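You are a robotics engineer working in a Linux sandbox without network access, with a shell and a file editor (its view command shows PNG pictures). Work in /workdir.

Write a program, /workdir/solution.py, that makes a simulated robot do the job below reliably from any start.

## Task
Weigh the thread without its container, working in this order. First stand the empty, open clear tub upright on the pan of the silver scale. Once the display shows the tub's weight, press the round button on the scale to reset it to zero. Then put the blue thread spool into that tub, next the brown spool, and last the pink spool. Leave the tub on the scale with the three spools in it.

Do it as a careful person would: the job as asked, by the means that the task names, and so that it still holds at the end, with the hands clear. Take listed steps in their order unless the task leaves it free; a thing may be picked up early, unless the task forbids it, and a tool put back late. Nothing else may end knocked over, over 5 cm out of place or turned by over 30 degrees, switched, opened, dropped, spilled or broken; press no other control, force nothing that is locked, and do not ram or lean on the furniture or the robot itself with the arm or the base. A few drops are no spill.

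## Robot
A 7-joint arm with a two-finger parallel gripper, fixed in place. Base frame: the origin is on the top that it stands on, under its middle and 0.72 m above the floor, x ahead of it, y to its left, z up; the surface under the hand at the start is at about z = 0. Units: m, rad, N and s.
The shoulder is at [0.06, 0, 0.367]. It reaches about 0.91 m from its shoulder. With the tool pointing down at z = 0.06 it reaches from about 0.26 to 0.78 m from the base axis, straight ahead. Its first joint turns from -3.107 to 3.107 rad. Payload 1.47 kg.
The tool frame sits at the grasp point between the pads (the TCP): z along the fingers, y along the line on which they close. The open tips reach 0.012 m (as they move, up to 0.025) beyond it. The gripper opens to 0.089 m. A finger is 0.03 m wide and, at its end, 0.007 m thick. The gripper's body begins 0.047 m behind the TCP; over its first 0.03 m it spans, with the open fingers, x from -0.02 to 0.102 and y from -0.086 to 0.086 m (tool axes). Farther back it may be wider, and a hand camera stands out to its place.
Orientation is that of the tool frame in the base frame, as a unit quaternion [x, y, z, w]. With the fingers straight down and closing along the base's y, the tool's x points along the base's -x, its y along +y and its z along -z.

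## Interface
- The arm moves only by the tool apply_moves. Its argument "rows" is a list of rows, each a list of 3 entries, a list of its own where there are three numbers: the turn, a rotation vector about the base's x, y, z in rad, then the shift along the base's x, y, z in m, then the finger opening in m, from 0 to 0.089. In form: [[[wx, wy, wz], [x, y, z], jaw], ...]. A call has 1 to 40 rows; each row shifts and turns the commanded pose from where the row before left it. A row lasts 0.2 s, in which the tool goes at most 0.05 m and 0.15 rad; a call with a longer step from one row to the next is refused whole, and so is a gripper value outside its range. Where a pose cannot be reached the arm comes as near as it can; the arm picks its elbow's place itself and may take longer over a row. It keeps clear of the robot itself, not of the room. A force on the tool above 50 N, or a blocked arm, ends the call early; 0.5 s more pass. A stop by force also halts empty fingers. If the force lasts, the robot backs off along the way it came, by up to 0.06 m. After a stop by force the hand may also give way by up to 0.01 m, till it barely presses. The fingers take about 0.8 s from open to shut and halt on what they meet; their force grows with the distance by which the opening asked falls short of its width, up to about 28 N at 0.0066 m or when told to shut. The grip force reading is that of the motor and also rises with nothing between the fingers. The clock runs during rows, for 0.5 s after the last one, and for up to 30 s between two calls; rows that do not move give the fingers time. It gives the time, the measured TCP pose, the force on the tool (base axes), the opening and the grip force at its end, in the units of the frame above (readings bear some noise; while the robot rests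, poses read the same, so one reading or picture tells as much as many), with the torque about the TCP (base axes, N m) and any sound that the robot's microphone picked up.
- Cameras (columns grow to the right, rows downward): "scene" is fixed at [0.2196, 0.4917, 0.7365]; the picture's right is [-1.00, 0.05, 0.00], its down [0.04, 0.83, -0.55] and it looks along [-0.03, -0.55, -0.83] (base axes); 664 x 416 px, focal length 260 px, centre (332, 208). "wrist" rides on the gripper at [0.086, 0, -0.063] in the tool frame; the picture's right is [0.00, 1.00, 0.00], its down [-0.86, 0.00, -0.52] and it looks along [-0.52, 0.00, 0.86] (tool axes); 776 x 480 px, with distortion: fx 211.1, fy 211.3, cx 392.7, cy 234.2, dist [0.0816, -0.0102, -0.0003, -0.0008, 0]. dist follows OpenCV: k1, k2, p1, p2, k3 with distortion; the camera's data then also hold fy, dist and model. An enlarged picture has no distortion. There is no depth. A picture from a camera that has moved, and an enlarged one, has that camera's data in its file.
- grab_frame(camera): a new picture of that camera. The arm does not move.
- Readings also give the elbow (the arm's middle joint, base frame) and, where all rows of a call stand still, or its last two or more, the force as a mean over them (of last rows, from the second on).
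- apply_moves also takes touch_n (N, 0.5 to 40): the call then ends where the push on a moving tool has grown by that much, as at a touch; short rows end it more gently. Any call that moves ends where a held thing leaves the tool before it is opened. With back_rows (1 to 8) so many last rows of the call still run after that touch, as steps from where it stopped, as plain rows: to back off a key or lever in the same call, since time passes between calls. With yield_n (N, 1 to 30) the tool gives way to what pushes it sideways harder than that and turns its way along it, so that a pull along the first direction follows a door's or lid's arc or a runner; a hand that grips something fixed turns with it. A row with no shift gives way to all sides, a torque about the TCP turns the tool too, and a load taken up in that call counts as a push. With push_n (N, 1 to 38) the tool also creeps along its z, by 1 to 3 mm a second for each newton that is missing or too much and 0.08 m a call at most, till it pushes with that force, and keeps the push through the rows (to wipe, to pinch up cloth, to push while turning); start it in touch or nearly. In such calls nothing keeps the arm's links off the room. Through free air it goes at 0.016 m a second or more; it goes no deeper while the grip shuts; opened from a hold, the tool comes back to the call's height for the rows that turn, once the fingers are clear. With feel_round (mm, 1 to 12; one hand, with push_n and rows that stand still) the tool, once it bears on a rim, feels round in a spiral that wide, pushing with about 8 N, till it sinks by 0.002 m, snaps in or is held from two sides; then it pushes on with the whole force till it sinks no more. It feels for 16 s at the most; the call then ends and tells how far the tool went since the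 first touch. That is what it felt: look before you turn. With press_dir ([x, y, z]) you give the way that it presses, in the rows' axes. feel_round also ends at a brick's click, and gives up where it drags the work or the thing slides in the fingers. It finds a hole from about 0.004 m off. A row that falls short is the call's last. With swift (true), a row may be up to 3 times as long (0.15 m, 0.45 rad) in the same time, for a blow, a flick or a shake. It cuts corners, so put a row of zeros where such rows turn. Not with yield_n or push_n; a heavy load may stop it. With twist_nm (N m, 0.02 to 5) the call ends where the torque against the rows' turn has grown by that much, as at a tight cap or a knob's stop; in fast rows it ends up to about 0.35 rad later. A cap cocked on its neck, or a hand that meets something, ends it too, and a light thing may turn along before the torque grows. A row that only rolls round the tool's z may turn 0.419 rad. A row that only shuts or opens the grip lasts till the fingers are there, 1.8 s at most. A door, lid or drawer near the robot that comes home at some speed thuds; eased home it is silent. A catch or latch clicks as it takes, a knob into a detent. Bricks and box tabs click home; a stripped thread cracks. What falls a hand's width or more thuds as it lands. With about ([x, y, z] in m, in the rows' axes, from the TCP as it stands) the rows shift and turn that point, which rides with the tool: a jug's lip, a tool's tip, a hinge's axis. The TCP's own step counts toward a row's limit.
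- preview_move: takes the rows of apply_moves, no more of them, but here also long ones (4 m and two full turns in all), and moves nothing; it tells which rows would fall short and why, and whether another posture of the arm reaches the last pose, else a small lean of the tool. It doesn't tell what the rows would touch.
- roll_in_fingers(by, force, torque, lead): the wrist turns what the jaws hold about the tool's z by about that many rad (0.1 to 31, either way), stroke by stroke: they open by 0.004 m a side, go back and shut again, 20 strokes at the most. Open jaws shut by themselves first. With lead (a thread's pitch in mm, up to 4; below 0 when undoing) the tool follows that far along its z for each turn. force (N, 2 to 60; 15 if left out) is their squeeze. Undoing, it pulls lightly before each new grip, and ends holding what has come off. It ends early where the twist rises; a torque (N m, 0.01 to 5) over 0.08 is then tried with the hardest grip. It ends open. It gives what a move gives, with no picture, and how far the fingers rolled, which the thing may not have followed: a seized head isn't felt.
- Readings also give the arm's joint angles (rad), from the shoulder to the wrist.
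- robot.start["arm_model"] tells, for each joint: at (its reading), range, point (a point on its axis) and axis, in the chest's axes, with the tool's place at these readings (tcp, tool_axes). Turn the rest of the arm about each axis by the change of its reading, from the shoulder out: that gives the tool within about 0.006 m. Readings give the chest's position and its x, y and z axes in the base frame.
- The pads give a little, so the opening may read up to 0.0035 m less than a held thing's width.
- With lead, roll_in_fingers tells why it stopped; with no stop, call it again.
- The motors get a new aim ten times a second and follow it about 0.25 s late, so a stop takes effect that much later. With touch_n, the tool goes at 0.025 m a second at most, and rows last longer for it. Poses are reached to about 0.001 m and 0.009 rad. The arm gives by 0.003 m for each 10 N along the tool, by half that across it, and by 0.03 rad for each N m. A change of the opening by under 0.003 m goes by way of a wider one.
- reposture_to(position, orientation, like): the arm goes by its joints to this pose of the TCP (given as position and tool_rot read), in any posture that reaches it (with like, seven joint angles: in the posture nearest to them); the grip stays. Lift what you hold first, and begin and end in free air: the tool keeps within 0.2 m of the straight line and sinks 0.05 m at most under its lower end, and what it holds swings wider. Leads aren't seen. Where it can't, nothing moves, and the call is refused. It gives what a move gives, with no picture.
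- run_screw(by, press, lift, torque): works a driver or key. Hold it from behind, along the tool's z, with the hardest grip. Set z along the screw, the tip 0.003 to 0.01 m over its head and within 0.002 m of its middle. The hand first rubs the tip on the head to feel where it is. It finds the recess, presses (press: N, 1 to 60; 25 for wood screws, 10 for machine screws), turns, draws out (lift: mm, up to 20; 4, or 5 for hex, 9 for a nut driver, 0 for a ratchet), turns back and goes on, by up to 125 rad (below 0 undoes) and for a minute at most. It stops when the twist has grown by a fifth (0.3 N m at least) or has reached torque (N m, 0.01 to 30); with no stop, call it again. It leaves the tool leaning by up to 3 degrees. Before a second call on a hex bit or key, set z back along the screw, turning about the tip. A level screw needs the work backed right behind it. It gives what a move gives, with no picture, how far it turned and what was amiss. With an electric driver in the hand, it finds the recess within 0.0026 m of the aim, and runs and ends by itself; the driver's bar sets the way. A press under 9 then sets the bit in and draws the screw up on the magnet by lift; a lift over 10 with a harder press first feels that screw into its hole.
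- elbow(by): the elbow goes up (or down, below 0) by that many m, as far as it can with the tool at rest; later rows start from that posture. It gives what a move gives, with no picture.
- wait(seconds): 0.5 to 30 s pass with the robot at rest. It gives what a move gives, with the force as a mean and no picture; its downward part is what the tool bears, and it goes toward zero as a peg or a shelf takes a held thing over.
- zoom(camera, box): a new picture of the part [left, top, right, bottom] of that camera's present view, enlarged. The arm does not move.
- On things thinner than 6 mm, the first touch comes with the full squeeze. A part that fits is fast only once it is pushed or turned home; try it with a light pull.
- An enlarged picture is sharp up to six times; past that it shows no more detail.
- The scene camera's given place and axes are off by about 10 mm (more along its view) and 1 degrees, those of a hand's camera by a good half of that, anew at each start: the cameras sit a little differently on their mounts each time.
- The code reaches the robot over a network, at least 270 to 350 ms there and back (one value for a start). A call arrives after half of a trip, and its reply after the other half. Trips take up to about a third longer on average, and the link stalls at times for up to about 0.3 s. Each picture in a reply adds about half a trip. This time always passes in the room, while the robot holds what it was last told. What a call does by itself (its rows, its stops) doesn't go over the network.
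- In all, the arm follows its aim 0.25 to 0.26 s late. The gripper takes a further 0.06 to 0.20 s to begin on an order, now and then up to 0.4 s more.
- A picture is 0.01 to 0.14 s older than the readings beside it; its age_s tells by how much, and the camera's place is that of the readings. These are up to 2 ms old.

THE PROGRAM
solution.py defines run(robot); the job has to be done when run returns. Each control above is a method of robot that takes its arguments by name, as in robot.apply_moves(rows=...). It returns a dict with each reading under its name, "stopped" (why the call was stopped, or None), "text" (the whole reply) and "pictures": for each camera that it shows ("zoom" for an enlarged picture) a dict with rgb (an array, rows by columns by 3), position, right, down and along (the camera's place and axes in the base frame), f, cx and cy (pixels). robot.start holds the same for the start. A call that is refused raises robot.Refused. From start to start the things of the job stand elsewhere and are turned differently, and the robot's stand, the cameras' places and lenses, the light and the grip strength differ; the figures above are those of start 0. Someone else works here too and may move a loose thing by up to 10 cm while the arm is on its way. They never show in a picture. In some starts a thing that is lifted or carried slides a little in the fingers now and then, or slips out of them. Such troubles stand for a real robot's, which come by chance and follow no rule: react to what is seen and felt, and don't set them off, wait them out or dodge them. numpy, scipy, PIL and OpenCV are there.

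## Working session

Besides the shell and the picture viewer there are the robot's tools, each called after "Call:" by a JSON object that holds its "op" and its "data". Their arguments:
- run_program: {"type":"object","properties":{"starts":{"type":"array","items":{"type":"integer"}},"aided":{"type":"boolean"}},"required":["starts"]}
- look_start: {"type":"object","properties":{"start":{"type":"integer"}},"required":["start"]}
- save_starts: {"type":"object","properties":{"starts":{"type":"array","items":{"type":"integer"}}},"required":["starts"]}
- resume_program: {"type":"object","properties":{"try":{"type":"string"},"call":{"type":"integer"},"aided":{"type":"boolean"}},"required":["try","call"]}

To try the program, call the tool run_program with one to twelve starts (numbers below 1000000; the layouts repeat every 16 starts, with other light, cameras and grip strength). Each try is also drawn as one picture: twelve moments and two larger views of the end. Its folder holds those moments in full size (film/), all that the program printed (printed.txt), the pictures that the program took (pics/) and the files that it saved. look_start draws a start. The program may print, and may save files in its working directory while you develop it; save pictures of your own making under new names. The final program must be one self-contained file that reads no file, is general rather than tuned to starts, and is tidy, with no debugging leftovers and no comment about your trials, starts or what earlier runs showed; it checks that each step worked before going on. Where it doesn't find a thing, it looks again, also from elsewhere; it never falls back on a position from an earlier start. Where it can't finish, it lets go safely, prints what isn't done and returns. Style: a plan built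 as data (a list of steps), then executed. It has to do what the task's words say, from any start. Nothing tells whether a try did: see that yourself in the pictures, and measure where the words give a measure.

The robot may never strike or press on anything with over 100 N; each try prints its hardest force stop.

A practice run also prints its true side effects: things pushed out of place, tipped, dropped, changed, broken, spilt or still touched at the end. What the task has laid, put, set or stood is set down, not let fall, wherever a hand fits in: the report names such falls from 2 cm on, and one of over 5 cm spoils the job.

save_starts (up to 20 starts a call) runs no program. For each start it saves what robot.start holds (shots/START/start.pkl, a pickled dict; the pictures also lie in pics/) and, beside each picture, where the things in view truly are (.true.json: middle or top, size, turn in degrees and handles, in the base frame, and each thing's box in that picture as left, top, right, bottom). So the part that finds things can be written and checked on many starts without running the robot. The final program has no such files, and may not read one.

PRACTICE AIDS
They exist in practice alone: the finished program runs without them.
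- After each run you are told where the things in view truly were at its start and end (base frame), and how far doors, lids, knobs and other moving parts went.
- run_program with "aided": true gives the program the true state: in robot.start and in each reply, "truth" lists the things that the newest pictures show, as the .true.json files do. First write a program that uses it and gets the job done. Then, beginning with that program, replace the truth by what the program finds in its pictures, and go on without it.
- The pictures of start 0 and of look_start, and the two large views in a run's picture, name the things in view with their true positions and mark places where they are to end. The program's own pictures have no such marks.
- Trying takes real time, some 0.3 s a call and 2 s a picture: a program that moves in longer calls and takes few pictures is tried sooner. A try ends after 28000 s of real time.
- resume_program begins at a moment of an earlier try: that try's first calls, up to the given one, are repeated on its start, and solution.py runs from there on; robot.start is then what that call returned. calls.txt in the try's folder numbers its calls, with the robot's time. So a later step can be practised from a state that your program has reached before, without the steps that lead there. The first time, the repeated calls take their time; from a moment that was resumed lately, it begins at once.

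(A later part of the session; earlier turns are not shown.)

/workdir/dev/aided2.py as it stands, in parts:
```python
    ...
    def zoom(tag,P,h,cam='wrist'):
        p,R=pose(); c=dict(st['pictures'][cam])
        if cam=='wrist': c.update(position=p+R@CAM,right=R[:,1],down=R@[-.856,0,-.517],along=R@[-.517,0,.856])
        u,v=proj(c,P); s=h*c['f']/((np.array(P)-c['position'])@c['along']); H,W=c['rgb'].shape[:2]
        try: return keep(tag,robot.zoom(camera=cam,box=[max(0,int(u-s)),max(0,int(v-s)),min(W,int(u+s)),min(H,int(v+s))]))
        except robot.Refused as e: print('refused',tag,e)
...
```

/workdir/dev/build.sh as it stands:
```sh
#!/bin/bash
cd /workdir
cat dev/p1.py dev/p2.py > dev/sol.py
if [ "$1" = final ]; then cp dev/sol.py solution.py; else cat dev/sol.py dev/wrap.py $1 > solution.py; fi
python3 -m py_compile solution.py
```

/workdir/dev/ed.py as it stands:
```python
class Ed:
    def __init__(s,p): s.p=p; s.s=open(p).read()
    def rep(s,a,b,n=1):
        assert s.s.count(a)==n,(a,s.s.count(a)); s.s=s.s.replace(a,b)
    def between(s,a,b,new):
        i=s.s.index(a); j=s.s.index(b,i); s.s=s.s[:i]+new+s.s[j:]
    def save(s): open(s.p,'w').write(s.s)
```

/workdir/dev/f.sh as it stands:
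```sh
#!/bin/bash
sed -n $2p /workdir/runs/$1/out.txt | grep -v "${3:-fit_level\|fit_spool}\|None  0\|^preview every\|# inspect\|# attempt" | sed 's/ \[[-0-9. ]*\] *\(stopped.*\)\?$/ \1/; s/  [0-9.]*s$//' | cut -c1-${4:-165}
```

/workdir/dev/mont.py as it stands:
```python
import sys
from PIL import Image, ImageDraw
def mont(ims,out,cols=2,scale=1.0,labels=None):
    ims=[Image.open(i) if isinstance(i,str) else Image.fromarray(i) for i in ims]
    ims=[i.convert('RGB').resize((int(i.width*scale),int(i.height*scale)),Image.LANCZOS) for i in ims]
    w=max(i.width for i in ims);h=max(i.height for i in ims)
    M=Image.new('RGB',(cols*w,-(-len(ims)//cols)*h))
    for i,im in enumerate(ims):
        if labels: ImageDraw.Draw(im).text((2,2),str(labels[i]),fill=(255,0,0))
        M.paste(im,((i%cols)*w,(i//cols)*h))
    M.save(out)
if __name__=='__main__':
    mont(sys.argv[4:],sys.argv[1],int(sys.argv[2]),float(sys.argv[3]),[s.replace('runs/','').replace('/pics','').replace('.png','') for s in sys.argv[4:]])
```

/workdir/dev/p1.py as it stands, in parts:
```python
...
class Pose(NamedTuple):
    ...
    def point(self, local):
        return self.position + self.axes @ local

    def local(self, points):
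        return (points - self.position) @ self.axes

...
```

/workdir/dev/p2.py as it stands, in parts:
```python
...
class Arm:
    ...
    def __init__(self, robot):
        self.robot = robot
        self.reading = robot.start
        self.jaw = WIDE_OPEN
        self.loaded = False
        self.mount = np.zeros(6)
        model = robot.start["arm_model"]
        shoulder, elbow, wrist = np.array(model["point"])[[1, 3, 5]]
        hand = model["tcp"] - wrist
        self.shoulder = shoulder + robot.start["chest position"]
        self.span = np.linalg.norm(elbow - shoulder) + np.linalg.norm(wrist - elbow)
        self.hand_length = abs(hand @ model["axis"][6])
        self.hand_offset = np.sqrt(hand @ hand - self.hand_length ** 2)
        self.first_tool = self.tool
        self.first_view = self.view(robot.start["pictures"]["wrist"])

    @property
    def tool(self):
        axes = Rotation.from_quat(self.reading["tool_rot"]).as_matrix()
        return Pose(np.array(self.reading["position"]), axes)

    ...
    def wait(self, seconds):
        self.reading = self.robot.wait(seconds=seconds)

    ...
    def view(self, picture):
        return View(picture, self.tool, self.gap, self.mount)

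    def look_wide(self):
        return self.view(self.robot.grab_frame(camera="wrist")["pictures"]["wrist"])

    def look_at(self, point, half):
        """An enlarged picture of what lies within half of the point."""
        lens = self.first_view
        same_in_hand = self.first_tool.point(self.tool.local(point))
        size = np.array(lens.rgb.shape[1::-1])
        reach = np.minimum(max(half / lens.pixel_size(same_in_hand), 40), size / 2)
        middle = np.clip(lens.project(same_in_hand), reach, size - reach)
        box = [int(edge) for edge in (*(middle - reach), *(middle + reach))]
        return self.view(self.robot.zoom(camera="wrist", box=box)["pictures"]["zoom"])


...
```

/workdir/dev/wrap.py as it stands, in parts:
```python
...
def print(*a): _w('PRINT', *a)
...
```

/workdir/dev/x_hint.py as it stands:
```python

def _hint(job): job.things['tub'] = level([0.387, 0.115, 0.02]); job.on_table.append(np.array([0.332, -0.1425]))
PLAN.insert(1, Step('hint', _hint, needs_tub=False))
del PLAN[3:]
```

```bash
cd /workdir && cat > /tmp/e.py <<'EOF'
from ed import Ed
e=Ed('dev/p2.py')
e.rep('''        self.first_tool = self.tool
        self.first_view = self.view(robot.start["pictures"]["wrist"])
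''','''        self.lens = self.look_wide()
''')
e.rep('''        lens = self.first_view
        same_in_hand = self.first_tool.point(self.tool.local(point))
''','''        lens = self.lens
        same_in_hand = lens.tool.point(self.tool.local(point))
''')
e.save()
EOF
PYTHONPATH=dev python3 /tmp/e.py; bash dev/build.sh dev/x_hint.py
```

```text
(no output)
```

Call:
{"op": "resume_program", "data": {"try": "008_start29", "call": 49, "aided": true}}

```text
start 29: the program ran to its end; ended at 421 s after 169 calls; force stops 0; side effects: sorting tub broken; picture: runs/010_start29/film.png
truly, at the start (base frame, m): sorting tub middle [0.332, -0.141, 0.02], turned 14.0 degrees; scale pan top [0.333, 0.245, 0.018], turned 48.0 degrees; scale tare button middle [0.447, 0.217, 0.019], slid to -0.0 (shut 0.0, open 0.002); thread spool middle [0.516, 0.153, 0.022], turned 6.0 degrees; thread spool middle [0.605, 0.247, 0.022], turned -38.0 degrees; thread spool middle [0.448, 0.058, 0.022], turned 14.0 degrees; scale middle [0.347, 0.233, 0.009], turned 48.0 degrees; yellow lid middle [0.495, 0.424, 0.004], turned 49.0 degrees; top third notions cabinet drawer middle [0.197, 0.593, 0.248], slid to 0.0 (shut 0.0, open 0.125); top second notions cabinet drawer middle [0.129, 0.524, 0.248], slid to 0.0 (shut 0.0, open 0.125); 18 mm spare button middle [0.287, 0.612, 0.159], turned 133.0 degrees; 18 mm spare button middle [0.3, 0.625, 0.159], turned 79.0 degrees; top right notions cabinet drawer middle [0.266, 0.661, 0.248], slid to 0.0 (shut 0.0, open 0.125); 18 mm spare button middle [0.268, 0.629, 0.159], turned 88.0 degrees; second third notions cabinet drawer middle [0.197, 0.593, 0.175], slid to 0.0 (shut 0.0, open 0.125); second second notions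 cabinet drawer middle [0.129, 0.524, 0.175], slid to 0.0 (shut 0.0, open 0.125)
truly, at the end (base frame, m): sorting tub middle [0.363, -0.05, 0.02], turned -6.0 degrees; scale pan top [0.333, 0.245, 0.018], turned 48.0 degrees; scale tare button middle [0.447, 0.217, 0.019], slid to -0.0 (shut 0.0, open 0.002); thread spool middle [0.516, 0.153, 0.022], turned 6.0 degrees; thread spool middle [0.451, 0.057, 0.022], turned 14.0 degrees; shirt button tub lid middle [0.255, 0.085, 0.039], turned 53.0 degrees; 11 mm shirt button middle [0.258, 0.062, 0.004], turned 49.0 degrees; 11 mm shirt button middle [0.265, 0.073, 0.004], turned 127.0 degrees; shirt button tub middle [0.255, 0.085, 0.02], turned 53.0 degrees; 11 mm shirt button middle [0.276, 0.083, 0.004], turned 94.0 degrees; sorting tub lid middle [0.205, -0.028, 0.004], turned 129.0 degrees; 11 mm shirt button middle [0.256, 0.084, 0.004], turned 111.0 degrees; 11 mm shirt button middle [0.244, 0.076, 0.004], turned 45.0 degrees; 11 mm shirt button middle [0.263, 0.095, 0.004], turned 94.0 degrees; 11 mm shirt button middle [0.233, 0.086, 0.004], turned 48.0 degrees; 11 mm shirt button middle [0.242, 0.097, 0.004], turned 103.0 degrees
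truly, parts that move: scale tare button slides from 0 (shut) to 2 (open) mm: -0 at the start, -0 to -0 on the way, -0 at the end; top third notions cabinet drawer slides from 0 (shut) to 125 (open) mm: 0 at the start, 0 to 0 on the way, 0 at the end; top second notions cabinet drawer slides from 0 (shut) to 125 (open) mm: 0 at the start, 0 to 0 on the way, 0 at the end; top right notions cabinet drawer slides from 0 (shut) to 125 (open) mm: 0 at the start, 0 to 0 on the way, 0 at the end; second third notions cabinet drawer slides from 0 (shut) to 125 (open) mm: 0 at the start, 0 to 0 on the way, 0 at the end; second second notions cabinet drawer slides from 0 (shut) to 125 (open) mm: 0 at the start, 0 to 0 on the way, 0 at the end
```

```bash
cd /workdir && bash dev/f.sh 010_start29 50,215 "fit_level\|fit_spool\|fit_lean" 170
```

```text
 # fit_fallen_tub ((V11, V12), [0.387 0.115 0.02 ], 0.150) -> (<[0.3742 0.0779 0.0311] y14 t79>, 0.902)
 # recognise_tub ((V11, V12), [0.387 0.115 0.02 ], 0.150) -> <[0.3742 0.0779 0.0311] y14 t79> ERR [ 1.1 -1.1 -0.1] tilt 80 7.0s
 # recognise_spool (pink, (V11, V12), [0.387 0.115 0.02 ]) -> <[0.4508 0.0553 0.0208] y0 t0> ERR [ 0.8 -1.7 -1.2] tilt 0 0.1s
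apply 158.9 9  [0.4728, 0.2802, 0.3203] [34. 26. -0.] 0.0888 0.0 
apply 162.2 10  [0.6407, 0.0591, 0.3198] [ 6. 32. -0.] 0.0888 0.0 
apply 165.8 11  [0.4888, -0.2072, 0.3186] [-26.  20.   0.] 0.0888 0.0 
apply 168.7 8  [0.3115, -0.26, 0.3188] [-46.   9.   0.] 0.0888 0.0 
apply 171.8 9  [0.4306, -0.0162, 0.3226] [-3.  8. -0.] 0.0888 0.0 
 # fallen_tub_grasp () -> <[0.3776 0.0655 0.0693] y14 t11>
apply 175.6 10  [0.3744, 0.0638, 0.1088] [ 14.  -0. -11.] 0.0888 0.0 
 # follow (tub) -> [ 0.0021 -0.0002  0.    ] ERR [ 2.9 -1.4 -0.1] tilt 80 0.1s
apply 177.6 3  [0.3812, 0.0651, 0.1091] [ 14.  -0. -11.] 0.0888 0.1 
apply 181.6 16 2.5 [0.3809, 0.0672, 0.0703] [ 15.  -1. -11.] 0.0888 0.1 
 # follow (tub) -> [-0.0005  0.      0.    ] ERR [ 2.4 -1.3 -0.1] tilt 80 0.1s
apply 184.6 2  [0.3816, 0.0672, 0.0707] [ 15.  -0. -11.] 0.0381 6.6 
apply 186.4 5  [0.3798, 0.0671, 0.134] [ 15.  -0. -11.] 0.0381 6.9 
 # parking_pose (<function Job.right_tub.<locals>.hold at 0x7f16c4f9a660>, 0.090, 0.089) -> <[ 0.382  -0.056   0.0594] y-98 t48>
apply 192.4 24  [0.3831, -0.0567, 0.0797] [-99.  -1. -48.] 0.0381 7.2 
apply 194.8 8 2.0 [0.3819, -0.0558, 0.0646] [-99.  -1. -48.] 0.0381 6.3 
apply 196.8 13 2.0 [0.3814, -0.0571, 0.0592] [-99.  -1. -48.] 0.0381 6.3 stopped in row 6: the force on the tool changed by 
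 # touch_down (<[ 0.382  -0.056   0.0594] y-98 t48>) -> -0.000
apply 198.6 2  [0.3809, -0.0567, 0.0591] [-98.  -1. -48.] 0.0888 0.1 
apply 202.7 16  [0.4106, -0.0605, 0.0853] [-98.  -1. -48.] 0.0888 0.0 
apply 204.7 6  [0.411, -0.0594, 0.1253] [-98.  -1. -48.] 0.0888 0.1 
apply 208.5 15  [0.3538, -0.1291, 0.1343] [-24.  -0.  -0.] 0.0888 0.1 
apply 211.2 7  [0.3812, 0.0266, 0.1368] [5. 0. 0.] 0.0888 0.0 
 # recognise_tub ((V20, V21), [ 0.3967 -0.0554  0.0466], 0.150) -> <[ 0.3733 -0.0515  0.    ] y82 t0> ERR [ 0.3 -1.5 -0. ] tilt 0 0.9s
 # recognise_spool (pink, (V20, V21), [ 0.3967 -0.0554  0.0466]) -> <[0.4503 0.0551 0.0207] y0 t0> ERR [-0.7 -1.9 -1.3] tilt 0 0.3s
 # tub_grasp () -> <[ 0.3733 -0.0515  0.034 ] y-98 t0>
apply 218.2 21  [0.3723, -0.0531, 0.0642] [-98.  -0.   0.] 0.0888 0.1 
 # follow (tub) -> [-0.0002  0.0008  0.    ] ERR [ 0.  -0.8 -0. ] tilt 0 0.1s
apply 220.2 3  [0.3727, -0.0508, 0.0633] [-98.  -0.   0.] 0.0888 0.0 
apply 223.4 12 2.5 [0.374, -0.0487, 0.0346] [-98.  -0.   0.] 0.0888 0.1 
 # follow (tub) -> [-0.001  -0.0013  0.    ] ERR [-1.  -2.1 -0. ] tilt 0 0.1s
apply 226.5 2  [0.3742, -0.0487, 0.0345] [-98.   0.  -0.] 0.074 1.4 stopped in row 2: the held thing left the tool; th 
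apply 227.9 2  [0.3742, -0.0487, 0.0344] [-98.   0.  -0.] 0.0887 0.1 
PRINT stand the tub on the pan: the fingers did not shut on it
apply 229.9 6  [0.3741, -0.0477, 0.1263] [-98.   0.  -0.] 0.0887 0.1 
apply 233.3 13  [0.3289, -0.1266, 0.1337] [-25.  -0.   0.] 0.0887 0.2 
apply 236.1 7  [0.3558, 0.0295, 0.136] [ 6.  0. -0.] 0.0887 0.0 
 # recognise_tub ((V24, V25), [ 0.372  -0.0521  0.    ], 0.150) -> <[ 0.3757 -0.0515  0.    ] y82 t0> ERR [ 1.7 -1.5 -0. ] tilt 0 0.9s
 # recognise_spool (pink, (V24, V25), [ 0.372  -0.0521  0.    ]) -> <[0.4503 0.0554 0.0205] y0 t0> ERR [-0.7 -1.6 -1.5] tilt 0 0.3s
 # tub_grasp () -> <[ 0.3757 -0.0515  0.034 ] y-98 t0>
apply 243.1 21  [0.3738, -0.0488, 0.0619] [-98.  -0.   0.] 0.0887 0.0 
 # follow (tub) -> [-0.0003  0.0004  0.    ] ERR [ 1.3 -1.1 -0. ] tilt 0 0.1s
apply 245.1 3  [0.3755, -0.0515, 0.0633] [-98.  -0.   0.] 0.0887 0.0 
apply 248.4 12 2.5 [0.3751, -0.0512, 0.0356] [-98.  -0.   0.] 0.0887 0.0 
 # follow (tub) -> [-0.0025 -0.0006  0.    ] ERR [-1.1 -1.7 -0. ] tilt 0 0.1s
apply 250.3 3 2.5 [0.3738, -0.0525, 0.0344] [-97.   0.  -0.] 0.0887 0.0 
apply 251.9 2  [0.374, -0.0525, 0.0349] [-97.   0.  -0.] 0.0732 3.5 
apply 253.6 2  [0.374, -0.0525, 0.0339] [-97.   0.  -0.] 0.0889 0.0 
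PRINT stand the tub on the pan: the fingers did not shut on it
apply 255.6 6  [0.3734, -0.052, 0.1255] [-97.   0.  -0.] 0.0889 0.2 
apply 257.6 6  [0.3736, -0.0525, 0.2506] [-97.   0.  -0.] 0.0889 0.0 
apply 260.2 7  [0.532, -0.0792, 0.3397] [-97.   0.  -0.] 0.0889 0.0 
repos 262.9 0  [0.5333, -0.0793, 0.3402] [-9. -0.  0.] 0.0889 0.1 
apply 265.7 10  [0.3319, -0.1242, 0.1348] [-25.   0.   0.] 0.0889 0.0 
apply 268.4 7  [0.3542, 0.0299, 0.1329] [ 6. -0.  0.] 0.0889 0.0 
 # recognise_tub ((V28, V29), [ 0.3729 -0.0517  0.    ], 0.150) -> <[ 0.3758 -0.0515  0.    ] y83 t0> ERR [ 1.8 -1.5 -0. ] tilt 0 0.9s
 # recognise_spool (pink, (V28, V29), [ 0.3729 -0.0517  0.    ]) -> <[0.4504 0.0555 0.0204] y0 t0> ERR [-0.6 -1.5 -1.6] tilt 0 0.3s
 # tub_grasp () -> <[ 0.3758 -0.0515  0.034 ] y-97 t0>
apply 275.3 20  [0.3756, -0.049, 0.0668] [-97.  -0.   0.] 0.0889 0.0 
 # follow (tub) -> [-0.0004  0.0004  0.    ] ERR [ 1.4 -1.1 -0. ] tilt 0 0.1s
apply 277.3 3  [0.375, -0.0525, 0.0669] [-97.   0.  -0.] 0.0889 0.0 
apply 280.7 13 2.5 [0.3748, -0.0519, 0.034] [-97.  -0.  -0.] 0.0889 0.1 
 # follow (tub) -> [-0.0024 -0.0006  0.    ] ERR [-1.  -1.7 -0. ] tilt 0 0.1s
apply 282.6 3 2.5 [0.3726, -0.0516, 0.0332] [-97.   0.  -0.] 0.0889 0.0 
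apply 284.1 2  [0.3728, -0.0517, 0.0337] [-97.   0.  -0.] 0.0732 4.0 
apply 285.5 2  [0.3728, -0.0517, 0.0336] [-97.   0.  -0.] 0.0888 0.1 
PRINT stand the tub on the pan: the fingers did not shut on it
apply 287.5 6  [0.3723, -0.0532, 0.123] [-97.   0.  -0.] 0.0888 0.1 
apply 289.5 6  [0.3735, -0.0518, 0.2523] [-97.   0.  -0.] 0.0888 0.1 
apply 292.0 7  [0.5328, -0.0762, 0.3387] [-97.   0.  -0.] 0.0888 0.1 
repos 294.8 0  [0.5331, -0.0782, 0.34] [-10.   0.  -0.] 0.0888 0.1 
apply 297.6 10  [0.3324, -0.1252, 0.1341] [-25.   0.   0.] 0.0888 0.0 
apply 300.3 7  [0.3532, 0.033, 0.1354] [ 6. -0. -0.] 0.0888 0.0 
 # recognise_tub ((V32, V33), [ 0.373  -0.0517  0.    ], 0.150) -> <[ 0.3746 -0.0511  0.    ] y83 t0> ERR [ 1.6 -1.1  0. ] tilt 0 0.8s
 # recognise_spool (pink, (V32, V33), [ 0.373  -0.0517  0.    ]) -> <[0.4504 0.0553 0.0208] y0 t0> ERR [-0.6 -1.7 -1.2] tilt 0 0.3s
 # tub_grasp () -> <[ 0.3746 -0.0511  0.034 ] y-97 t0>
apply 307.1 20  [0.3742, -0.0521, 0.067] [-96.  -0.   0.] 0.0888 0.0 
 # follow (tub) -> [-0.0001 -0.0001  0.    ] ERR [ 1.6 -1.2 -0. ] tilt 0 0.1s
apply 309.0 3  [0.3757, -0.0514, 0.0661] [-97.  -0.   0.] 0.0888 0.0 
apply 312.5 13 2.5 [0.3744, -0.0513, 0.034] [-97.   0.  -0.] 0.0888 0.0 
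 # follow (tub) -> [-0.0027 -0.0006  0.    ] ERR [-1.1 -1.8 -0. ] tilt 0 0.1s
apply 314.4 3 2.5 [0.3723, -0.0512, 0.0343] [-97.   0.  -0.] 0.0888 0.2 
apply 316.2 2  [0.3724, -0.0512, 0.0348] [-97.  -0.   0.] 0.0731 4.1 
apply 317.7 2  [0.3724, -0.0512, 0.0338] [-97.  -0.   0.] 0.0885 0.0 
PRINT stand the tub on the pan: the fingers did not shut on it
apply 319.7 6  [0.3711, -0.0502, 0.1249] [-97.  -0.   0.] 0.0885 0.1 
apply 321.7 6  [0.3708, -0.0496, 0.2482] [-97.  -0.   0.] 0.0885 0.1 
apply 324.2 7  [0.5345, -0.0756, 0.3406] [-97.  -0.  -0.] 0.0885 0.0 
repos 327.0 0  [0.5343, -0.0758, 0.3401] [-9. -0.  0.] 0.0885 0.1 
apply 329.8 10  [0.3266, -0.1222, 0.1363] [-25.   0.   0.] 0.0885 0.1 
apply 332.5 7  [0.3567, 0.0297, 0.1337] [ 6.  0. -0.] 0.0885 0.0 
```

View /workdir/runs/010_start29/film.png

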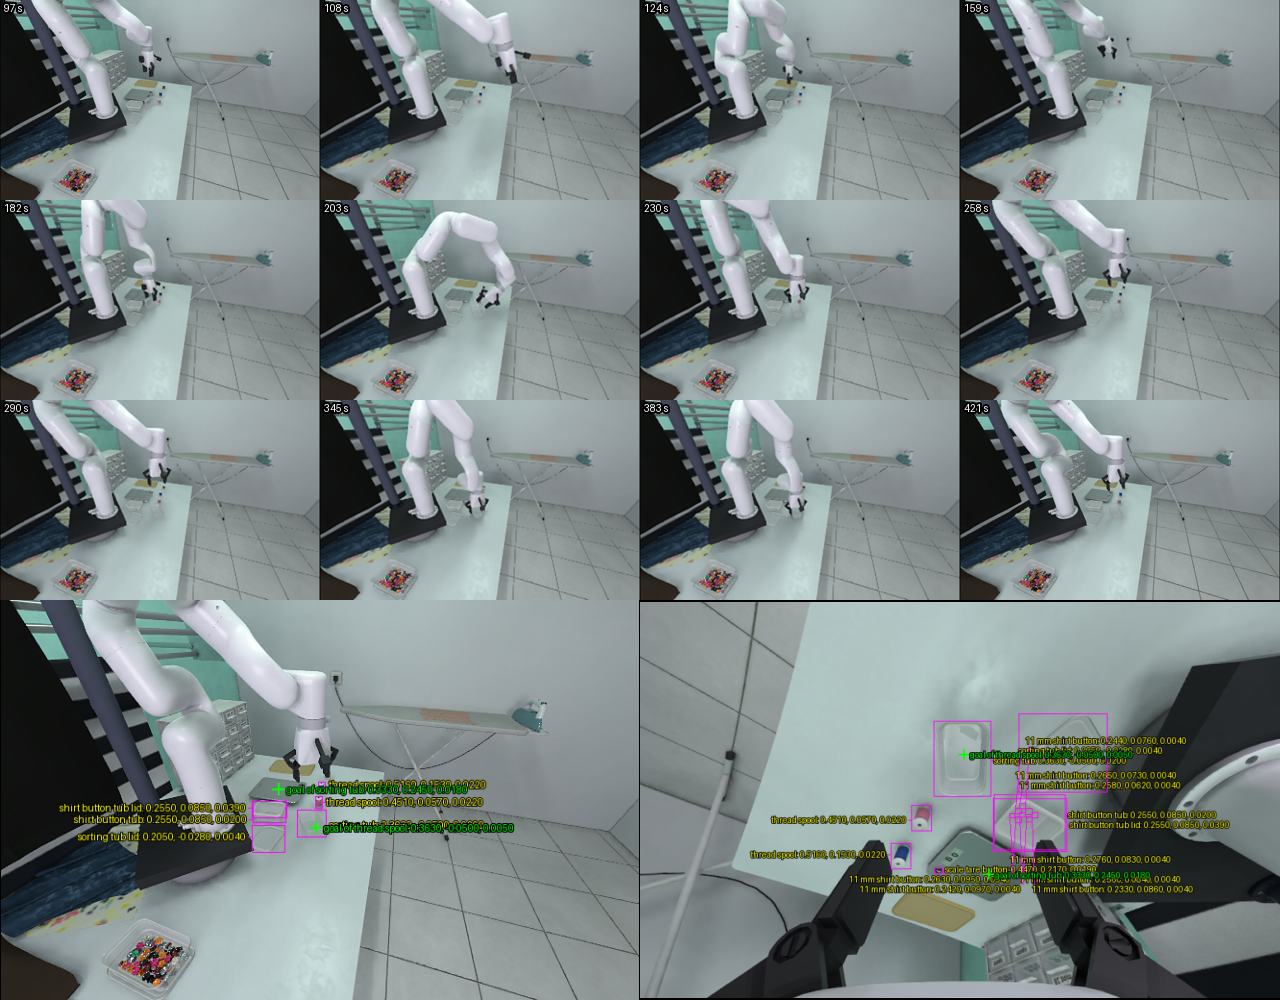

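```bash
cd /workdir && for f in runs/00*_start*/out.txt; do echo -n "$(basename $(dirname $f)) "; grep "^apply" $f | grep -o "\] 0\.07[0-9]* [0-9.]*" | head -4 | tr -d ']' | tr '\n' '|'; grep "^apply" $f | grep -o "\] 0\.02[0-9]* [0-9.]*" | head -1 | tr -d ']\n'; echo; done; grep -n "22[0-9]\.[0-9] s\|21[0-9]\.[0-9] s" runs/010_start29/calls.txt; ls runs | head -30
```

```text
004_start0 
004_start1 
004_start10 
004_start11 
004_start2 
004_start3 
004_start4 
004_start5 
004_start6 
004_start7 
004_start8 
004_start9 
005_start13  0.0764 8.6| 0.0761 8.1| 0.073 0.0| 0.073 0.0| 0.0279 19.5
005_start7  0.0762 9.3| 0.0762 8.9| 0.0748 7.3| 0.0748 6.8| 0.0274 27.9
006_start16  0.0759 9.6| 0.0757 9.2| 0.0757 9.3| 0.0757 8.9| 0.0273 27.2
006_start17  0.0761 9.6| 0.0756 9.0| 0.0756 8.7| 0.0756 9.4| 0.0273 24.8
006_start18  0.0759 9.3| 0.0759 7.9| 0.0759 8.1| 0.0759 8.2| 0.0273 20.9
006_start19  0.0759 9.9| 0.0756 9.2| 0.0756 9.8| 0.0756 9.1| 0.0276 27.5
006_start20  0.0762 8.0| 0.076 7.2| 0.076 7.0| 0.076 7.2| 0.0273 21.3
006_start21  0.0764 7.8| 0.076 6.6| 0.076 6.4| 0.076 6.3| 0.0274 19.5
006_start22  0.0766 7.7| 0.076 8.0| 0.076 7.0| 0.076 7.2| 0.0271 20.5
006_start23 
007_start16  0.076 9.5| 0.0756 9.1| 0.0756 9.6| 0.0756 8.5| 0.027 27.1
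007_start23  0.076 9.8| 0.0756 8.4| 0.0756 9.0| 0.0756 9.0| 0.0274 22.0
007_start24  0.0759 9.2| 0.0759 7.9| 0.0759 7.9| 0.0759 8.2| 0.0275 21.5
007_start25  0.0758 11.1| 0.0758 9.8| 0.0758 9.9| 0.0758 10.4| 0.0272 26.3
007_start26  0.0764 8.2| 0.0764 6.9| 0.0764 7.2| 0.0764 7.3| 0.0275 19.9
008_start27  0.0759 11.6| 0.0755 10.1| 0.0755 10.2| 0.0755 10.1| 0.0276 27.4
008_start28  0.0763 8.1| 0.0761 7.5| 0.0761 7.3| 0.0761 7.6| 0.0276 21.7
008_start29  0.0757 12.0| 0.0757 9.0| 0.0728 0.1| 0.0728 0.2|
008_start30  0.0765 8.4| 0.0762 7.9| 0.0762 8.6| 0.0762 8.2| 0.0272 20.5
008_start31  0.0763 7.0| 0.0763 6.8| 0.0763 7.3| 0.0763 6.6| 0.0276 20.6
008_start39  0.0763 8.4| 0.0753 8.3| 0.0753 8.9| 0.0753 9.2| 0.0273 22.6
009_start29 
102:102 211.2 s apply_moves
103:103 211.6 s zoom
104:104 213.2 s preview_move
105:105 218.2 s apply_moves
106:106 218.6 s zoom
107:107 220.2 s apply_moves
108:108 223.4 s apply_moves
109:109 223.7 s zoom
110:110 226.5 s apply_moves
111:111 227.9 s apply_moves
112:112 229.9 s apply_moves
002_start13
003_start13
003_start7
004_start0
004_start1
004_start10
004_start11
004_start2
004_start3
004_start4
004_start5
004_start6
004_start7
004_start8
004_start9
005_start13
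005_start7
006_start16
006_start17
006_start18
006_start19
006_start20
006_start21
006_start22
006_start23
007_start16
007_start23
007_start24
007_start25
007_start26
```

```bash
cd /workdir && cat > solution.py <<'EOF'
def run(robot):
    z=[0,0,0]
    for jaw in (0.078,0.077,0.076,0.075,0.0745,0.074,0.0735,0.073,0.0725,0.072,0.0715,0.071,0.0705,0.070,0.0725):
        r=robot.apply_moves(rows=[[z,z,jaw]]*2)
        w=robot.wait(seconds=1.0)
        print(jaw,r['finger_gap'],r['grasp_force'],w['finger_gap'],w['grasp_force'],r['wrist_force'],r['stopped'],r.get('sound'))
        robot.apply_moves(rows=[[z,z,0.089]]*2)
    print(r['text'])
EOF
```

```text
(no output)
```

Call:
{"op": "resume_program", "data": {"try": "010_start29", "call": 109, "aided": true}}

```text
start 29: the program ran to its end; ended at 301 s after 45 calls; force stops 0; side effects: sorting tub broken; picture: runs/011_start29/film.png
truly, at the start (base frame, m): sorting tub middle [0.332, -0.141, 0.02], turned 14.0 degrees; scale pan top [0.333, 0.245, 0.018], turned 48.0 degrees; scale tare button middle [0.447, 0.217, 0.019], slid to -0.0 (shut 0.0, open 0.002); thread spool middle [0.516, 0.153, 0.022], turned 6.0 degrees; thread spool middle [0.605, 0.247, 0.022], turned -38.0 degrees; thread spool middle [0.448, 0.058, 0.022], turned 14.0 degrees; scale middle [0.347, 0.233, 0.009], turned 48.0 degrees; yellow lid middle [0.495, 0.424, 0.004], turned 49.0 degrees; top third notions cabinet drawer middle [0.197, 0.593, 0.248], slid to 0.0 (shut 0.0, open 0.125); top second notions cabinet drawer middle [0.129, 0.524, 0.248], slid to 0.0 (shut 0.0, open 0.125); 18 mm spare button middle [0.287, 0.612, 0.159], turned 133.0 degrees; 18 mm spare button middle [0.3, 0.625, 0.159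], turned 79.0 degrees; top right notions cabinet drawer middle [0.266, 0.661, 0.248], slid to 0.0 (shut 0.0, open 0.125); 18 mm spare button middle [0.268, 0.629, 0.159], turned 88.0 degrees; second third notions cabinet drawer middle [0.197, 0.593, 0.175], slid to 0.0 (shut 0.0, open 0.125); second second notions cabinet drawer middle [0.129, 0.524, 0.175], slid to 0.0 (shut 0.0, open 0.125)
truly, at the end (base frame, m): sorting tub middle [0.374, -0.05, 0.02], turned -8.0 degrees; scale pan top [0.333, 0.245, 0.018], turned 48.0 degrees; thread spool middle [0.516, 0.153, 0.022], turned 6.0 degrees; thread spool middle [0.451, 0.057, 0.022], turned 14.0 degrees; 11 mm shirt button middle [0.258, 0.062, 0.004], turned 49.0 degrees; sorting tub lid middle [0.205, -0.028, 0.004], turned 129.0 degrees; shirt button tub lid middle [0.255, 0.085, 0.039], turned 53.0 degrees; shirt button tub middle [0.255, 0.085, 0.02], turned 53.0 degrees; 11 mm shirt button middle [0.244, 0.076, 0.004], turned 45.0 degrees; 11 mm shirt button middle [0.233, 0.086, 0.004], turned 48.0 degrees; scale middle [0.347, 0.233, 0.009], turned 48.0 degrees
truly, parts that move: scale tare button slides from 0 (shut) to 2 (open) mm: -0 at the start, -0 to -0 on the way, -0 at the end; top third notions cabinet drawer slides from 0 (shut) to 125 (open) mm: 0 at the start, 0 to 0 on the way, 0 at the end; top second notions cabinet drawer slides from 0 (shut) to 125 (open) mm: 0 at the start, 0 to 0 on the way, 0 at the end; top right notions cabinet drawer slides from 0 (shut) to 125 (open) mm: 0 at the start, 0 to 0 on the way, 0 at the end; second third notions cabinet drawer slides from 0 (shut) to 125 (open) mm: 0 at the start, 0 to 0 on the way, 0 at the end; second second notions cabinet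 drawer slides from 0 (shut) to 125 (open) mm: 0 at the start, 0 to 0 on the way, 0 at the end
0.078 0.0778 0.1 0.0778 0.1 [-1.2, -0.1, -0.3] None None
0.077 0.0768 0.0 0.0768 0.0 [0.1, -0.2, -0.5] None None
0.076 0.0762 0.1 0.0762 0.1 [0.0, 0.4, -0.9] None None
0.075 0.0757 1.1 0.0757 1.5 [0.0, 0.6, 1.1] None None
0.0745 0.0768 0.1 0.0749 1.1 [-0.3, 0.7, -0.7] stopped in row 2: the held thing left the tool; the commanded pose is now the measured one None
0.074 0.0748 1.8 0.0748 1.3 [-0.4, -0.3, 1.5] None None
0.0735 0.0744 2.2 0.0744 1.7 [-0.1, -0.1, 0.8] None None
0.073 0.0737 3.7 0.0739 4.0 [-0.1, 0.8, 1.9] None None
0.0725 0.0691 15.5 0.0729 1.6 [-1.4, 0.1, 4.0] stopped in row 2: the held thing left the tool; the commanded pose is now the measured one None
0.072 0.0727 2.2 0.0727 2.5 [0.5, 1.0, 0.6] None None
0.0715 0.0724 2.6 0.0724 3.0 [0.7, 0.4, 0.9] None None
0.071 0.0724 2.6 0.0724 3.1 [-0.6, 0.3, 1.2] None None
0.0705 0.072 3.8 0.072 4.8 [0.1, -0.1, 2.5] None None
0.07 0.0716 3.0 0.0716 3.9 [-0.1, -0.3, 1.4] None None
0.0725 0.0728 1.0 0.0728 1.3 [-1.3, 0.4, 0.8] None None
t: 297.3
position: [0.3745, -0.0492, 0.0347]
tool_rot: [-0.657, 0.754, 0.001, -0.001]
wrist_force: [-1.3, 0.4, 0.8]
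mean force: [0.13, -0.16, 0.4]
ft_torque: [0.0, -0.03, 0.0]
finger_gap: 0.0728
grasp_force: 1.0
joint angles: [-0.171, 0.367, 0.005, 2.74, -0.042, 0.037, 1.585]
elbow: [0.2123, -0.027, 0.6213]
joints allow a turn about the tool's z of: [2.443, -5.585]
chest position: [-0.0001, -0.0, 0.3669]
chest axes: [[1.0, 0.0, 0.0], [0.0, 1.0, 0.0], [0.0, 0.0, 1.0]]
```

```bash
cd /workdir && sed -n 84,102p runs/010_start29/calls.txt | tr '\n' ';'; cat > solution.py <<'EOF'
def run(robot):
    print(robot.wait(seconds=0.5)['text'])
EOF
```

```text
84 172.2 s grab_frame;85 172.8 s preview_move;86 175.6 s apply_moves;87 175.9 s zoom;88 177.6 s apply_moves;89 181.6 s apply_moves;90 181.9 s zoom;91 184.6 s apply_moves;92 186.4 s apply_moves;93 186.8 s preview_move;94 192.4 s apply_moves;95 194.8 s apply_moves;96 196.8 s apply_moves;97 198.6 s apply_moves;98 202.7 s apply_moves;99 204.7 s apply_moves;100 208.5 s apply_moves;101 208.8 s zoom;102 211.2 s apply_moves;
```

Call:
{"op": "resume_program", "data": {"try": "010_start29", "call": 109, "aided": true}}

```text
start 29: the program ran to its end; ended at 225 s after 1 calls; force stops 0; side effects: none; picture: runs/012_start29/film.png
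truly, at the start (base frame, m): sorting tub middle [0.332, -0.141, 0.02], turned 14.0 degrees; scale pan top [0.333, 0.245, 0.018], turned 48.0 degrees; scale tare button middle [0.447, 0.217, 0.019], slid to -0.0 (shut 0.0, open 0.002); thread spool middle [0.516, 0.153, 0.022], turned 6.0 degrees; thread spool middle [0.605, 0.247, 0.022], turned -38.0 degrees; thread spool middle [0.448, 0.058, 0.022], turned 14.0 degrees; scale middle [0.347, 0.233, 0.009], turned 48.0 degrees; yellow lid middle [0.495, 0.424, 0.004], turned 49.0 degrees; top third notions cabinet drawer middle [0.197, 0.593, 0.248], slid to 0.0 (shut 0.0, open 0.125); top second notions cabinet drawer middle [0.129, 0.524, 0.248], slid to 0.0 (shut 0.0, open 0.125); 18 mm spare button middle [0.287, 0.612, 0.159], turned 133.0 degrees; 18 mm spare button middle [0.3, 0.625, 0.159], turned 79.0 degrees; top right notions cabinet drawer middle [0.266, 0.661, 0.248], slid to 0.0 (shut 0.0, open 0.125); 18 mm spare button middle [0.268, 0.629, 0.159], turned 88.0 degrees; second third notions cabinet drawer middle [0.197, 0.593, 0.175], slid to 0.0 (shut 0.0, open 0.125); second second notions cabinet drawer middle [0.129, 0.524, 0.175], slid to 0.0 (shut 0.0, open 0.125)
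truly, at the end (base frame, m): sorting tub middle [0.373, -0.05, 0.02], turned -8.0 degrees; scale pan top [0.333, 0.245, 0.018], turned 48.0 degrees; thread spool middle [0.516, 0.153, 0.022], turned 6.0 degrees; thread spool middle [0.451, 0.057, 0.022], turned 14.0 degrees; 11 mm shirt button middle [0.258, 0.062, 0.004], turned 49.0 degrees; sorting tub lid middle [0.205, -0.028, 0.004], turned 129.0 degrees; shirt button tub lid middle [0.255, 0.085, 0.039], turned 53.0 degrees; shirt button tub middle [0.255, 0.085, 0.02], turned 53.0 degrees; 11 mm shirt button middle [0.244, 0.076, 0.004], turned 45.0 degrees; 11 mm shirt button middle [0.233, 0.086, 0.004], turned 48.0 degrees; scale middle [0.347, 0.233, 0.009], turned 48.0 degrees
truly, parts that move: scale tare button slides from 0 (shut) to 2 (open) mm: -0 at the start, -0 to -0 on the way, -0 at the end; top third notions cabinet drawer slides from 0 (shut) to 125 (open) mm: 0 at the start, 0 to 0 on the way, 0 at the end; top second notions cabinet drawer slides from 0 (shut) to 125 (open) mm: 0 at the start, 0 to 0 on the way, 0 at the end; top right notions cabinet drawer slides from 0 (shut) to 125 (open) mm: 0 at the start, 0 to 0 on the way, 0 at the end; second third notions cabinet drawer slides from 0 (shut) to 125 (open) mm: 0 at the start, 0 to 0 on the way, 0 at the end; second second notions cabinet drawer slides from 0 (shut) to 125 (open) mm: 0 at the start, 0 to 0 on the way, 0 at the end
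t: 225.2
position: [0.3741, -0.0486, 0.0347]
tool_rot: [-0.657, 0.754, 0.0, 0.0]
wrist_force: [-0.2, 0.0, 0.0]
mean force: [0.04, 0.14, -0.04]
ft_torque: [-0.05, 0.0, -0.01]
finger_gap: 0.0888
grasp_force: 0.0
joint angles: [-0.169, 0.368, 0.005, 2.744, -0.045, 0.03, 1.587]
elbow: [0.2135, -0.0283, 0.6233]
chest position: [-0.0001, -0.0, 0.3669]
chest axes: [[1.0, 0.0, 0.0], [0.0, 1.0, 0.0], [0.0, 0.0, 1.0]]
```

```bash
cd /workdir && cat > solution.py <<'EOF'
import cv2
def run(robot):
    z=[0,0,0]
    for i,jaw in enumerate((0.089,0.078,0.077,0.076,0.075,0.074,0.073)):
        r=robot.apply_moves(rows=[[z,z,jaw]]*2)
        w=robot.wait(seconds=1.0)
        p=robot.zoom(camera='wrist',box=[200,60,590,420])
        cv2.imwrite(f'g{i}.png',p['pictures']['zoom']['rgb'][...,::-1])
        print(jaw,r['finger_gap'],r['grasp_force'],w['finger_gap'],w['grasp_force'],w['mean force'],w['position'],r['stopped'],[(t['centre'],t['yaw'],t['tilt']) for t in p['truth'] if t['name']=='sorting tub'])
        robot.apply_moves(rows=[[z,z,0.089]]*2)
EOF
```

```text
(no output)
```

Call:
{"op": "resume_program", "data": {"try": "010_start29", "call": 109, "aided": true}}

```text
start 29: the program ran to its end; ended at 261 s after 28 calls; force stops 0; side effects: none; picture: runs/013_start29/film.png
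truly, at the start (base frame, m): sorting tub middle [0.332, -0.141, 0.02], turned 14.0 degrees; scale pan top [0.333, 0.245, 0.018], turned 48.0 degrees; scale tare button middle [0.447, 0.217, 0.019], slid to -0.0 (shut 0.0, open 0.002); thread spool middle [0.516, 0.153, 0.022], turned 6.0 degrees; thread spool middle [0.605, 0.247, 0.022], turned -38.0 degrees; thread spool middle [0.448, 0.058, 0.022], turned 14.0 degrees; scale middle [0.347, 0.233, 0.009], turned 48.0 degrees; yellow lid middle [0.495, 0.424, 0.004], turned 49.0 degrees; top third notions cabinet drawer middle [0.197, 0.593, 0.248], slid to 0.0 (shut 0.0, open 0.125); top second notions cabinet drawer middle [0.129, 0.524, 0.248], slid to 0.0 (shut 0.0, open 0.125); 18 mm spare button middle [0.287, 0.612, 0.159], turned 133.0 degrees; 18 mm spare button middle [0.3, 0.625, 0.159], turned 79.0 degrees; top right notions cabinet drawer middle [0.266, 0.661, 0.248], slid to 0.0 (shut 0.0, open 0.125); 18 mm spare button middle [0.268, 0.629, 0.159], turned 88.0 degrees; second third notions cabinet drawer middle [0.197, 0.593, 0.175], slid to 0.0 (shut 0.0, open 0.125); second second notions cabinet drawer middle [0.129, 0.524, 0.175], slid to 0.0 (shut 0.0, open 0.125)
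truly, at the end (base frame, m): sorting tub middle [0.374, -0.05, 0.02], turned -8.0 degrees; scale pan top [0.333, 0.245, 0.018], turned 48.0 degrees; thread spool middle [0.516, 0.153, 0.022], turned 6.0 degrees; thread spool middle [0.451, 0.057, 0.022], turned 14.0 degrees; 11 mm shirt button middle [0.258, 0.062, 0.004], turned 49.0 degrees; sorting tub lid middle [0.205, -0.028, 0.004], turned 129.0 degrees; shirt button tub lid middle [0.255, 0.085, 0.039], turned 53.0 degrees; shirt button tub middle [0.255, 0.085, 0.02], turned 53.0 degrees; 11 mm shirt button middle [0.244, 0.076, 0.004], turned 45.0 degrees; 11 mm shirt button middle [0.233, 0.086, 0.004], turned 48.0 degrees; 11 mm shirt button middle [0.242, 0.097, 0.004], turned 103.0 degrees; scale middle [0.347, 0.233, 0.009], turned 48.0 degrees
truly, parts that move: scale tare button slides from 0 (shut) to 2 (open) mm: -0 at the start, -0 to -0 on the way, -0 at the end; top third notions cabinet drawer slides from 0 (shut) to 125 (open) mm: 0 at the start, 0 to 0 on the way, 0 at the end; top second notions cabinet drawer slides from 0 (shut) to 125 (open) mm: 0 at the start, 0 to 0 on the way, 0 at the end; top right notions cabinet drawer slides from 0 (shut) to 125 (open) mm: 0 at the start, 0 to 0 on the way, 0 at the end; second third notions cabinet drawer slides from 0 (shut) to 125 (open) mm: 0 at the start, 0 to 0 on the way, 0 at the end; second second notions cabinet drawer slides from 0 (shut) to 125 (open) mm: 0 at the start, 0 to 0 on the way, 0 at the end
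0.089 0.0888 0.0 0.0888 0.0 [-0.01, 0.15, -0.16] [0.3741, -0.0486, 0.0347] None [([0.373, -0.05, 0.02], -8.0, 0)]
0.078 0.0782 0.1 0.0782 0.0 [0.14, 0.26, 0.11] [0.3742, -0.0486, 0.0347] None [([0.373, -0.05, 0.02], -8.0, 0)]
0.077 0.0769 0.1 0.0769 0.0 [0.2, -0.03, 0.12] [0.3742, -0.0486, 0.0346] None [([0.374, -0.05, 0.02], -8.0, 0)]
0.076 0.0761 0.2 0.0761 0.1 [0.02, -0.11, -0.05] [0.3742, -0.0486, 0.0346] None [([0.374, -0.05, 0.02], -8.0, 0)]
0.075 0.0758 0.6 0.0758 1.0 [-0.02, -0.03, 0.4] [0.3742, -0.0486, 0.0346] None [([0.374, -0.05, 0.02], -8.0, 0)]
0.074 0.0744 4.1 0.0744 3.6 [-0.24, -0.12, 1.69] [0.3743, -0.0487, 0.0351] None [([0.374, -0.05, 0.02], -8.0, 0)]
0.073 0.0743 3.3 0.0743 3.8 [0.15, 0.11, 1.53] [0.3742, -0.0489, 0.0354] None [([0.374, -0.05, 0.02], -8.0, 0)]
```

Call:
{"op": "resume_program", "data": {"try": "008_start29", "call": 41, "aided": true}}

```text
start 29: the program ran to its end; ended at 123 s after 28 calls; force stops 0; side effects: none; picture: runs/014_start29/film.png
truly, at the start (base frame, m): sorting tub middle [0.332, -0.141, 0.02], turned 14.0 degrees; scale pan top [0.333, 0.245, 0.018], turned 48.0 degrees; scale tare button middle [0.447, 0.217, 0.019], slid to -0.0 (shut 0.0, open 0.002); thread spool middle [0.516, 0.153, 0.022], turned 6.0 degrees; thread spool middle [0.605, 0.247, 0.022], turned -38.0 degrees; thread spool middle [0.448, 0.058, 0.022], turned 14.0 degrees; scale middle [0.347, 0.233, 0.009], turned 48.0 degrees; yellow lid middle [0.495, 0.424, 0.004], turned 49.0 degrees; top third notions cabinet drawer middle [0.197, 0.593, 0.248], slid to 0.0 (shut 0.0, open 0.125); top second notions cabinet drawer middle [0.129, 0.524, 0.248], slid to 0.0 (shut 0.0, open 0.125); 18 mm spare button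 middle [0.287, 0.612, 0.159], turned 133.0 degrees; 18 mm spare button middle [0.3, 0.625, 0.159], turned 79.0 degrees; top right notions cabinet drawer middle [0.266, 0.661, 0.248], slid to 0.0 (shut 0.0, open 0.125); 18 mm spare button middle [0.268, 0.629, 0.159], turned 88.0 degrees; second third notions cabinet drawer middle [0.197, 0.593, 0.175], slid to 0.0 (shut 0.0, open 0.125); second second notions cabinet drawer middle [0.129, 0.524, 0.175], slid to 0.0 (shut 0.0, open 0.125)
truly, at the end (base frame, m): sorting tub middle [0.334, -0.14, 0.02], turned 14.0 degrees; thread spool middle [0.605, 0.247, 0.022], turned -38.0 degrees; sorting tub lid middle [0.205, -0.028, 0.004], turned 129.0 degrees; 11 mm shirt button middle [0.258, 0.062, 0.004], turned 49.0 degrees; 11 mm shirt button middle [0.265, 0.073, 0.004], turned 127.0 degrees; 11 mm shirt button middle [0.276, 0.083, 0.004], turned 94.0 degrees; 11 mm shirt button middle [0.244, 0.076, 0.004], turned 45.0 degrees; shirt button tub lid middle [0.255, 0.085, 0.039], turned 53.0 degrees; 11 mm shirt button middle [0.256, 0.084, 0.004], turned 111.0 degrees; shirt button tub middle [0.255, 0.085, 0.02], turned 53.0 degrees; 11 mm shirt button middle [0.263, 0.095, 0.004], turned 94.0 degrees; 11 mm shirt button middle [0.233, 0.086, 0.004], turned 48.0 degrees; 11 mm shirt button middle [0.242, 0.097, 0.004], turned 103.0 degrees; 11 mm shirt button middle [0.253, 0.107, 0.004], turned 135.0 degrees; scale middle [0.347, 0.233, 0.009], turned 48.0 degrees; 15 mm domed button middle [-0.068, -0.301, 0.007], turned 109.0 degrees
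truly, parts that move: scale tare button slides from 0 (shut) to 2 (open) mm: -0 at the start, -0 to -0 on the way, -0 at the end; top third notions cabinet drawer slides from 0 (shut) to 125 (open) mm: 0 at the start, 0 to 0 on the way, 0 at the end; top second notions cabinet drawer slides from 0 (shut) to 125 (open) mm: 0 at the start, 0 to 0 on the way, 0 at the end; top right notions cabinet drawer slides from 0 (shut) to 125 (open) mm: 0 at the start, 0 to 0 on the way, 0 at the end; second third notions cabinet drawer slides from 0 (shut) to 125 (open) mm: 0 at the start, 0 to 0 on the way, 0 at the end; second second notions cabinet drawer slides from 0 (shut) to 125 (open) mm: 0 at the start, 0 to 0 on the way, 0 at the end
0.089 0.0888 0.1 0.0888 0.0 [-0.02, -0.14, 0.2] [0.3341, -0.1411, 0.0345] None [([0.332, -0.141, 0.02], 14.0, 0)]
0.078 0.0803 0.0 0.0781 1.4 [0.14, 0.05, 0.4] [0.3342, -0.1409, 0.0334] stopped in row 2: the held thing left the tool; the commanded pose is now the measured one [([0.334, -0.14, 0.02], 14.0, 0)]
0.077 0.0775 0.2 0.0775 0.8 [0.14, -0.21, -0.09] [0.334, -0.141, 0.0328] stopped in row 2: the held thing left the tool; the commanded pose is now the measured one [([0.334, -0.14, 0.02], 14.0, 0)]
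0.076 0.077 2.0 0.077 1.8 [-0.1, 0.28, 1.27] [0.3341, -0.1411, 0.033] None [([0.334, -0.14, 0.02], 14.0, 0)]
0.075 0.0765 3.1 0.0765 3.4 [0.27, 0.03, 1.77] [0.3341, -0.1412, 0.0332] None [([0.334, -0.14, 0.02], 14.0, 0)]
0.074 0.0754 5.7 0.0754 5.2 [-0.1, -0.2, 1.21] [0.3338, -0.141, 0.0335] None [([0.334, -0.14, 0.02], 14.0, 0)]
0.073 0.0755 7.2 0.0755 6.9 [-0.61, 0.18, 3.34] [0.3341, -0.1412, 0.0336] None [([0.334, -0.14, 0.02], 14.0, 0)]
```

```bash
cd /workdir && python3 - <<'EOF'
import sys; sys.path.insert(0,'dev')
from mont import mont; import cv2
ims=[];lab=[]
for r in ('013','014'):
    for i in (0,3,6):
        ims.append(cv2.imread(f'runs/{r}_start29/g{i}.png')[...,::-1].copy()); lab.append(f'{r} g{i}')
mont(ims,'/tmp/a.png',3,0.85,lab)
EOF
```

```text
(no output)
```

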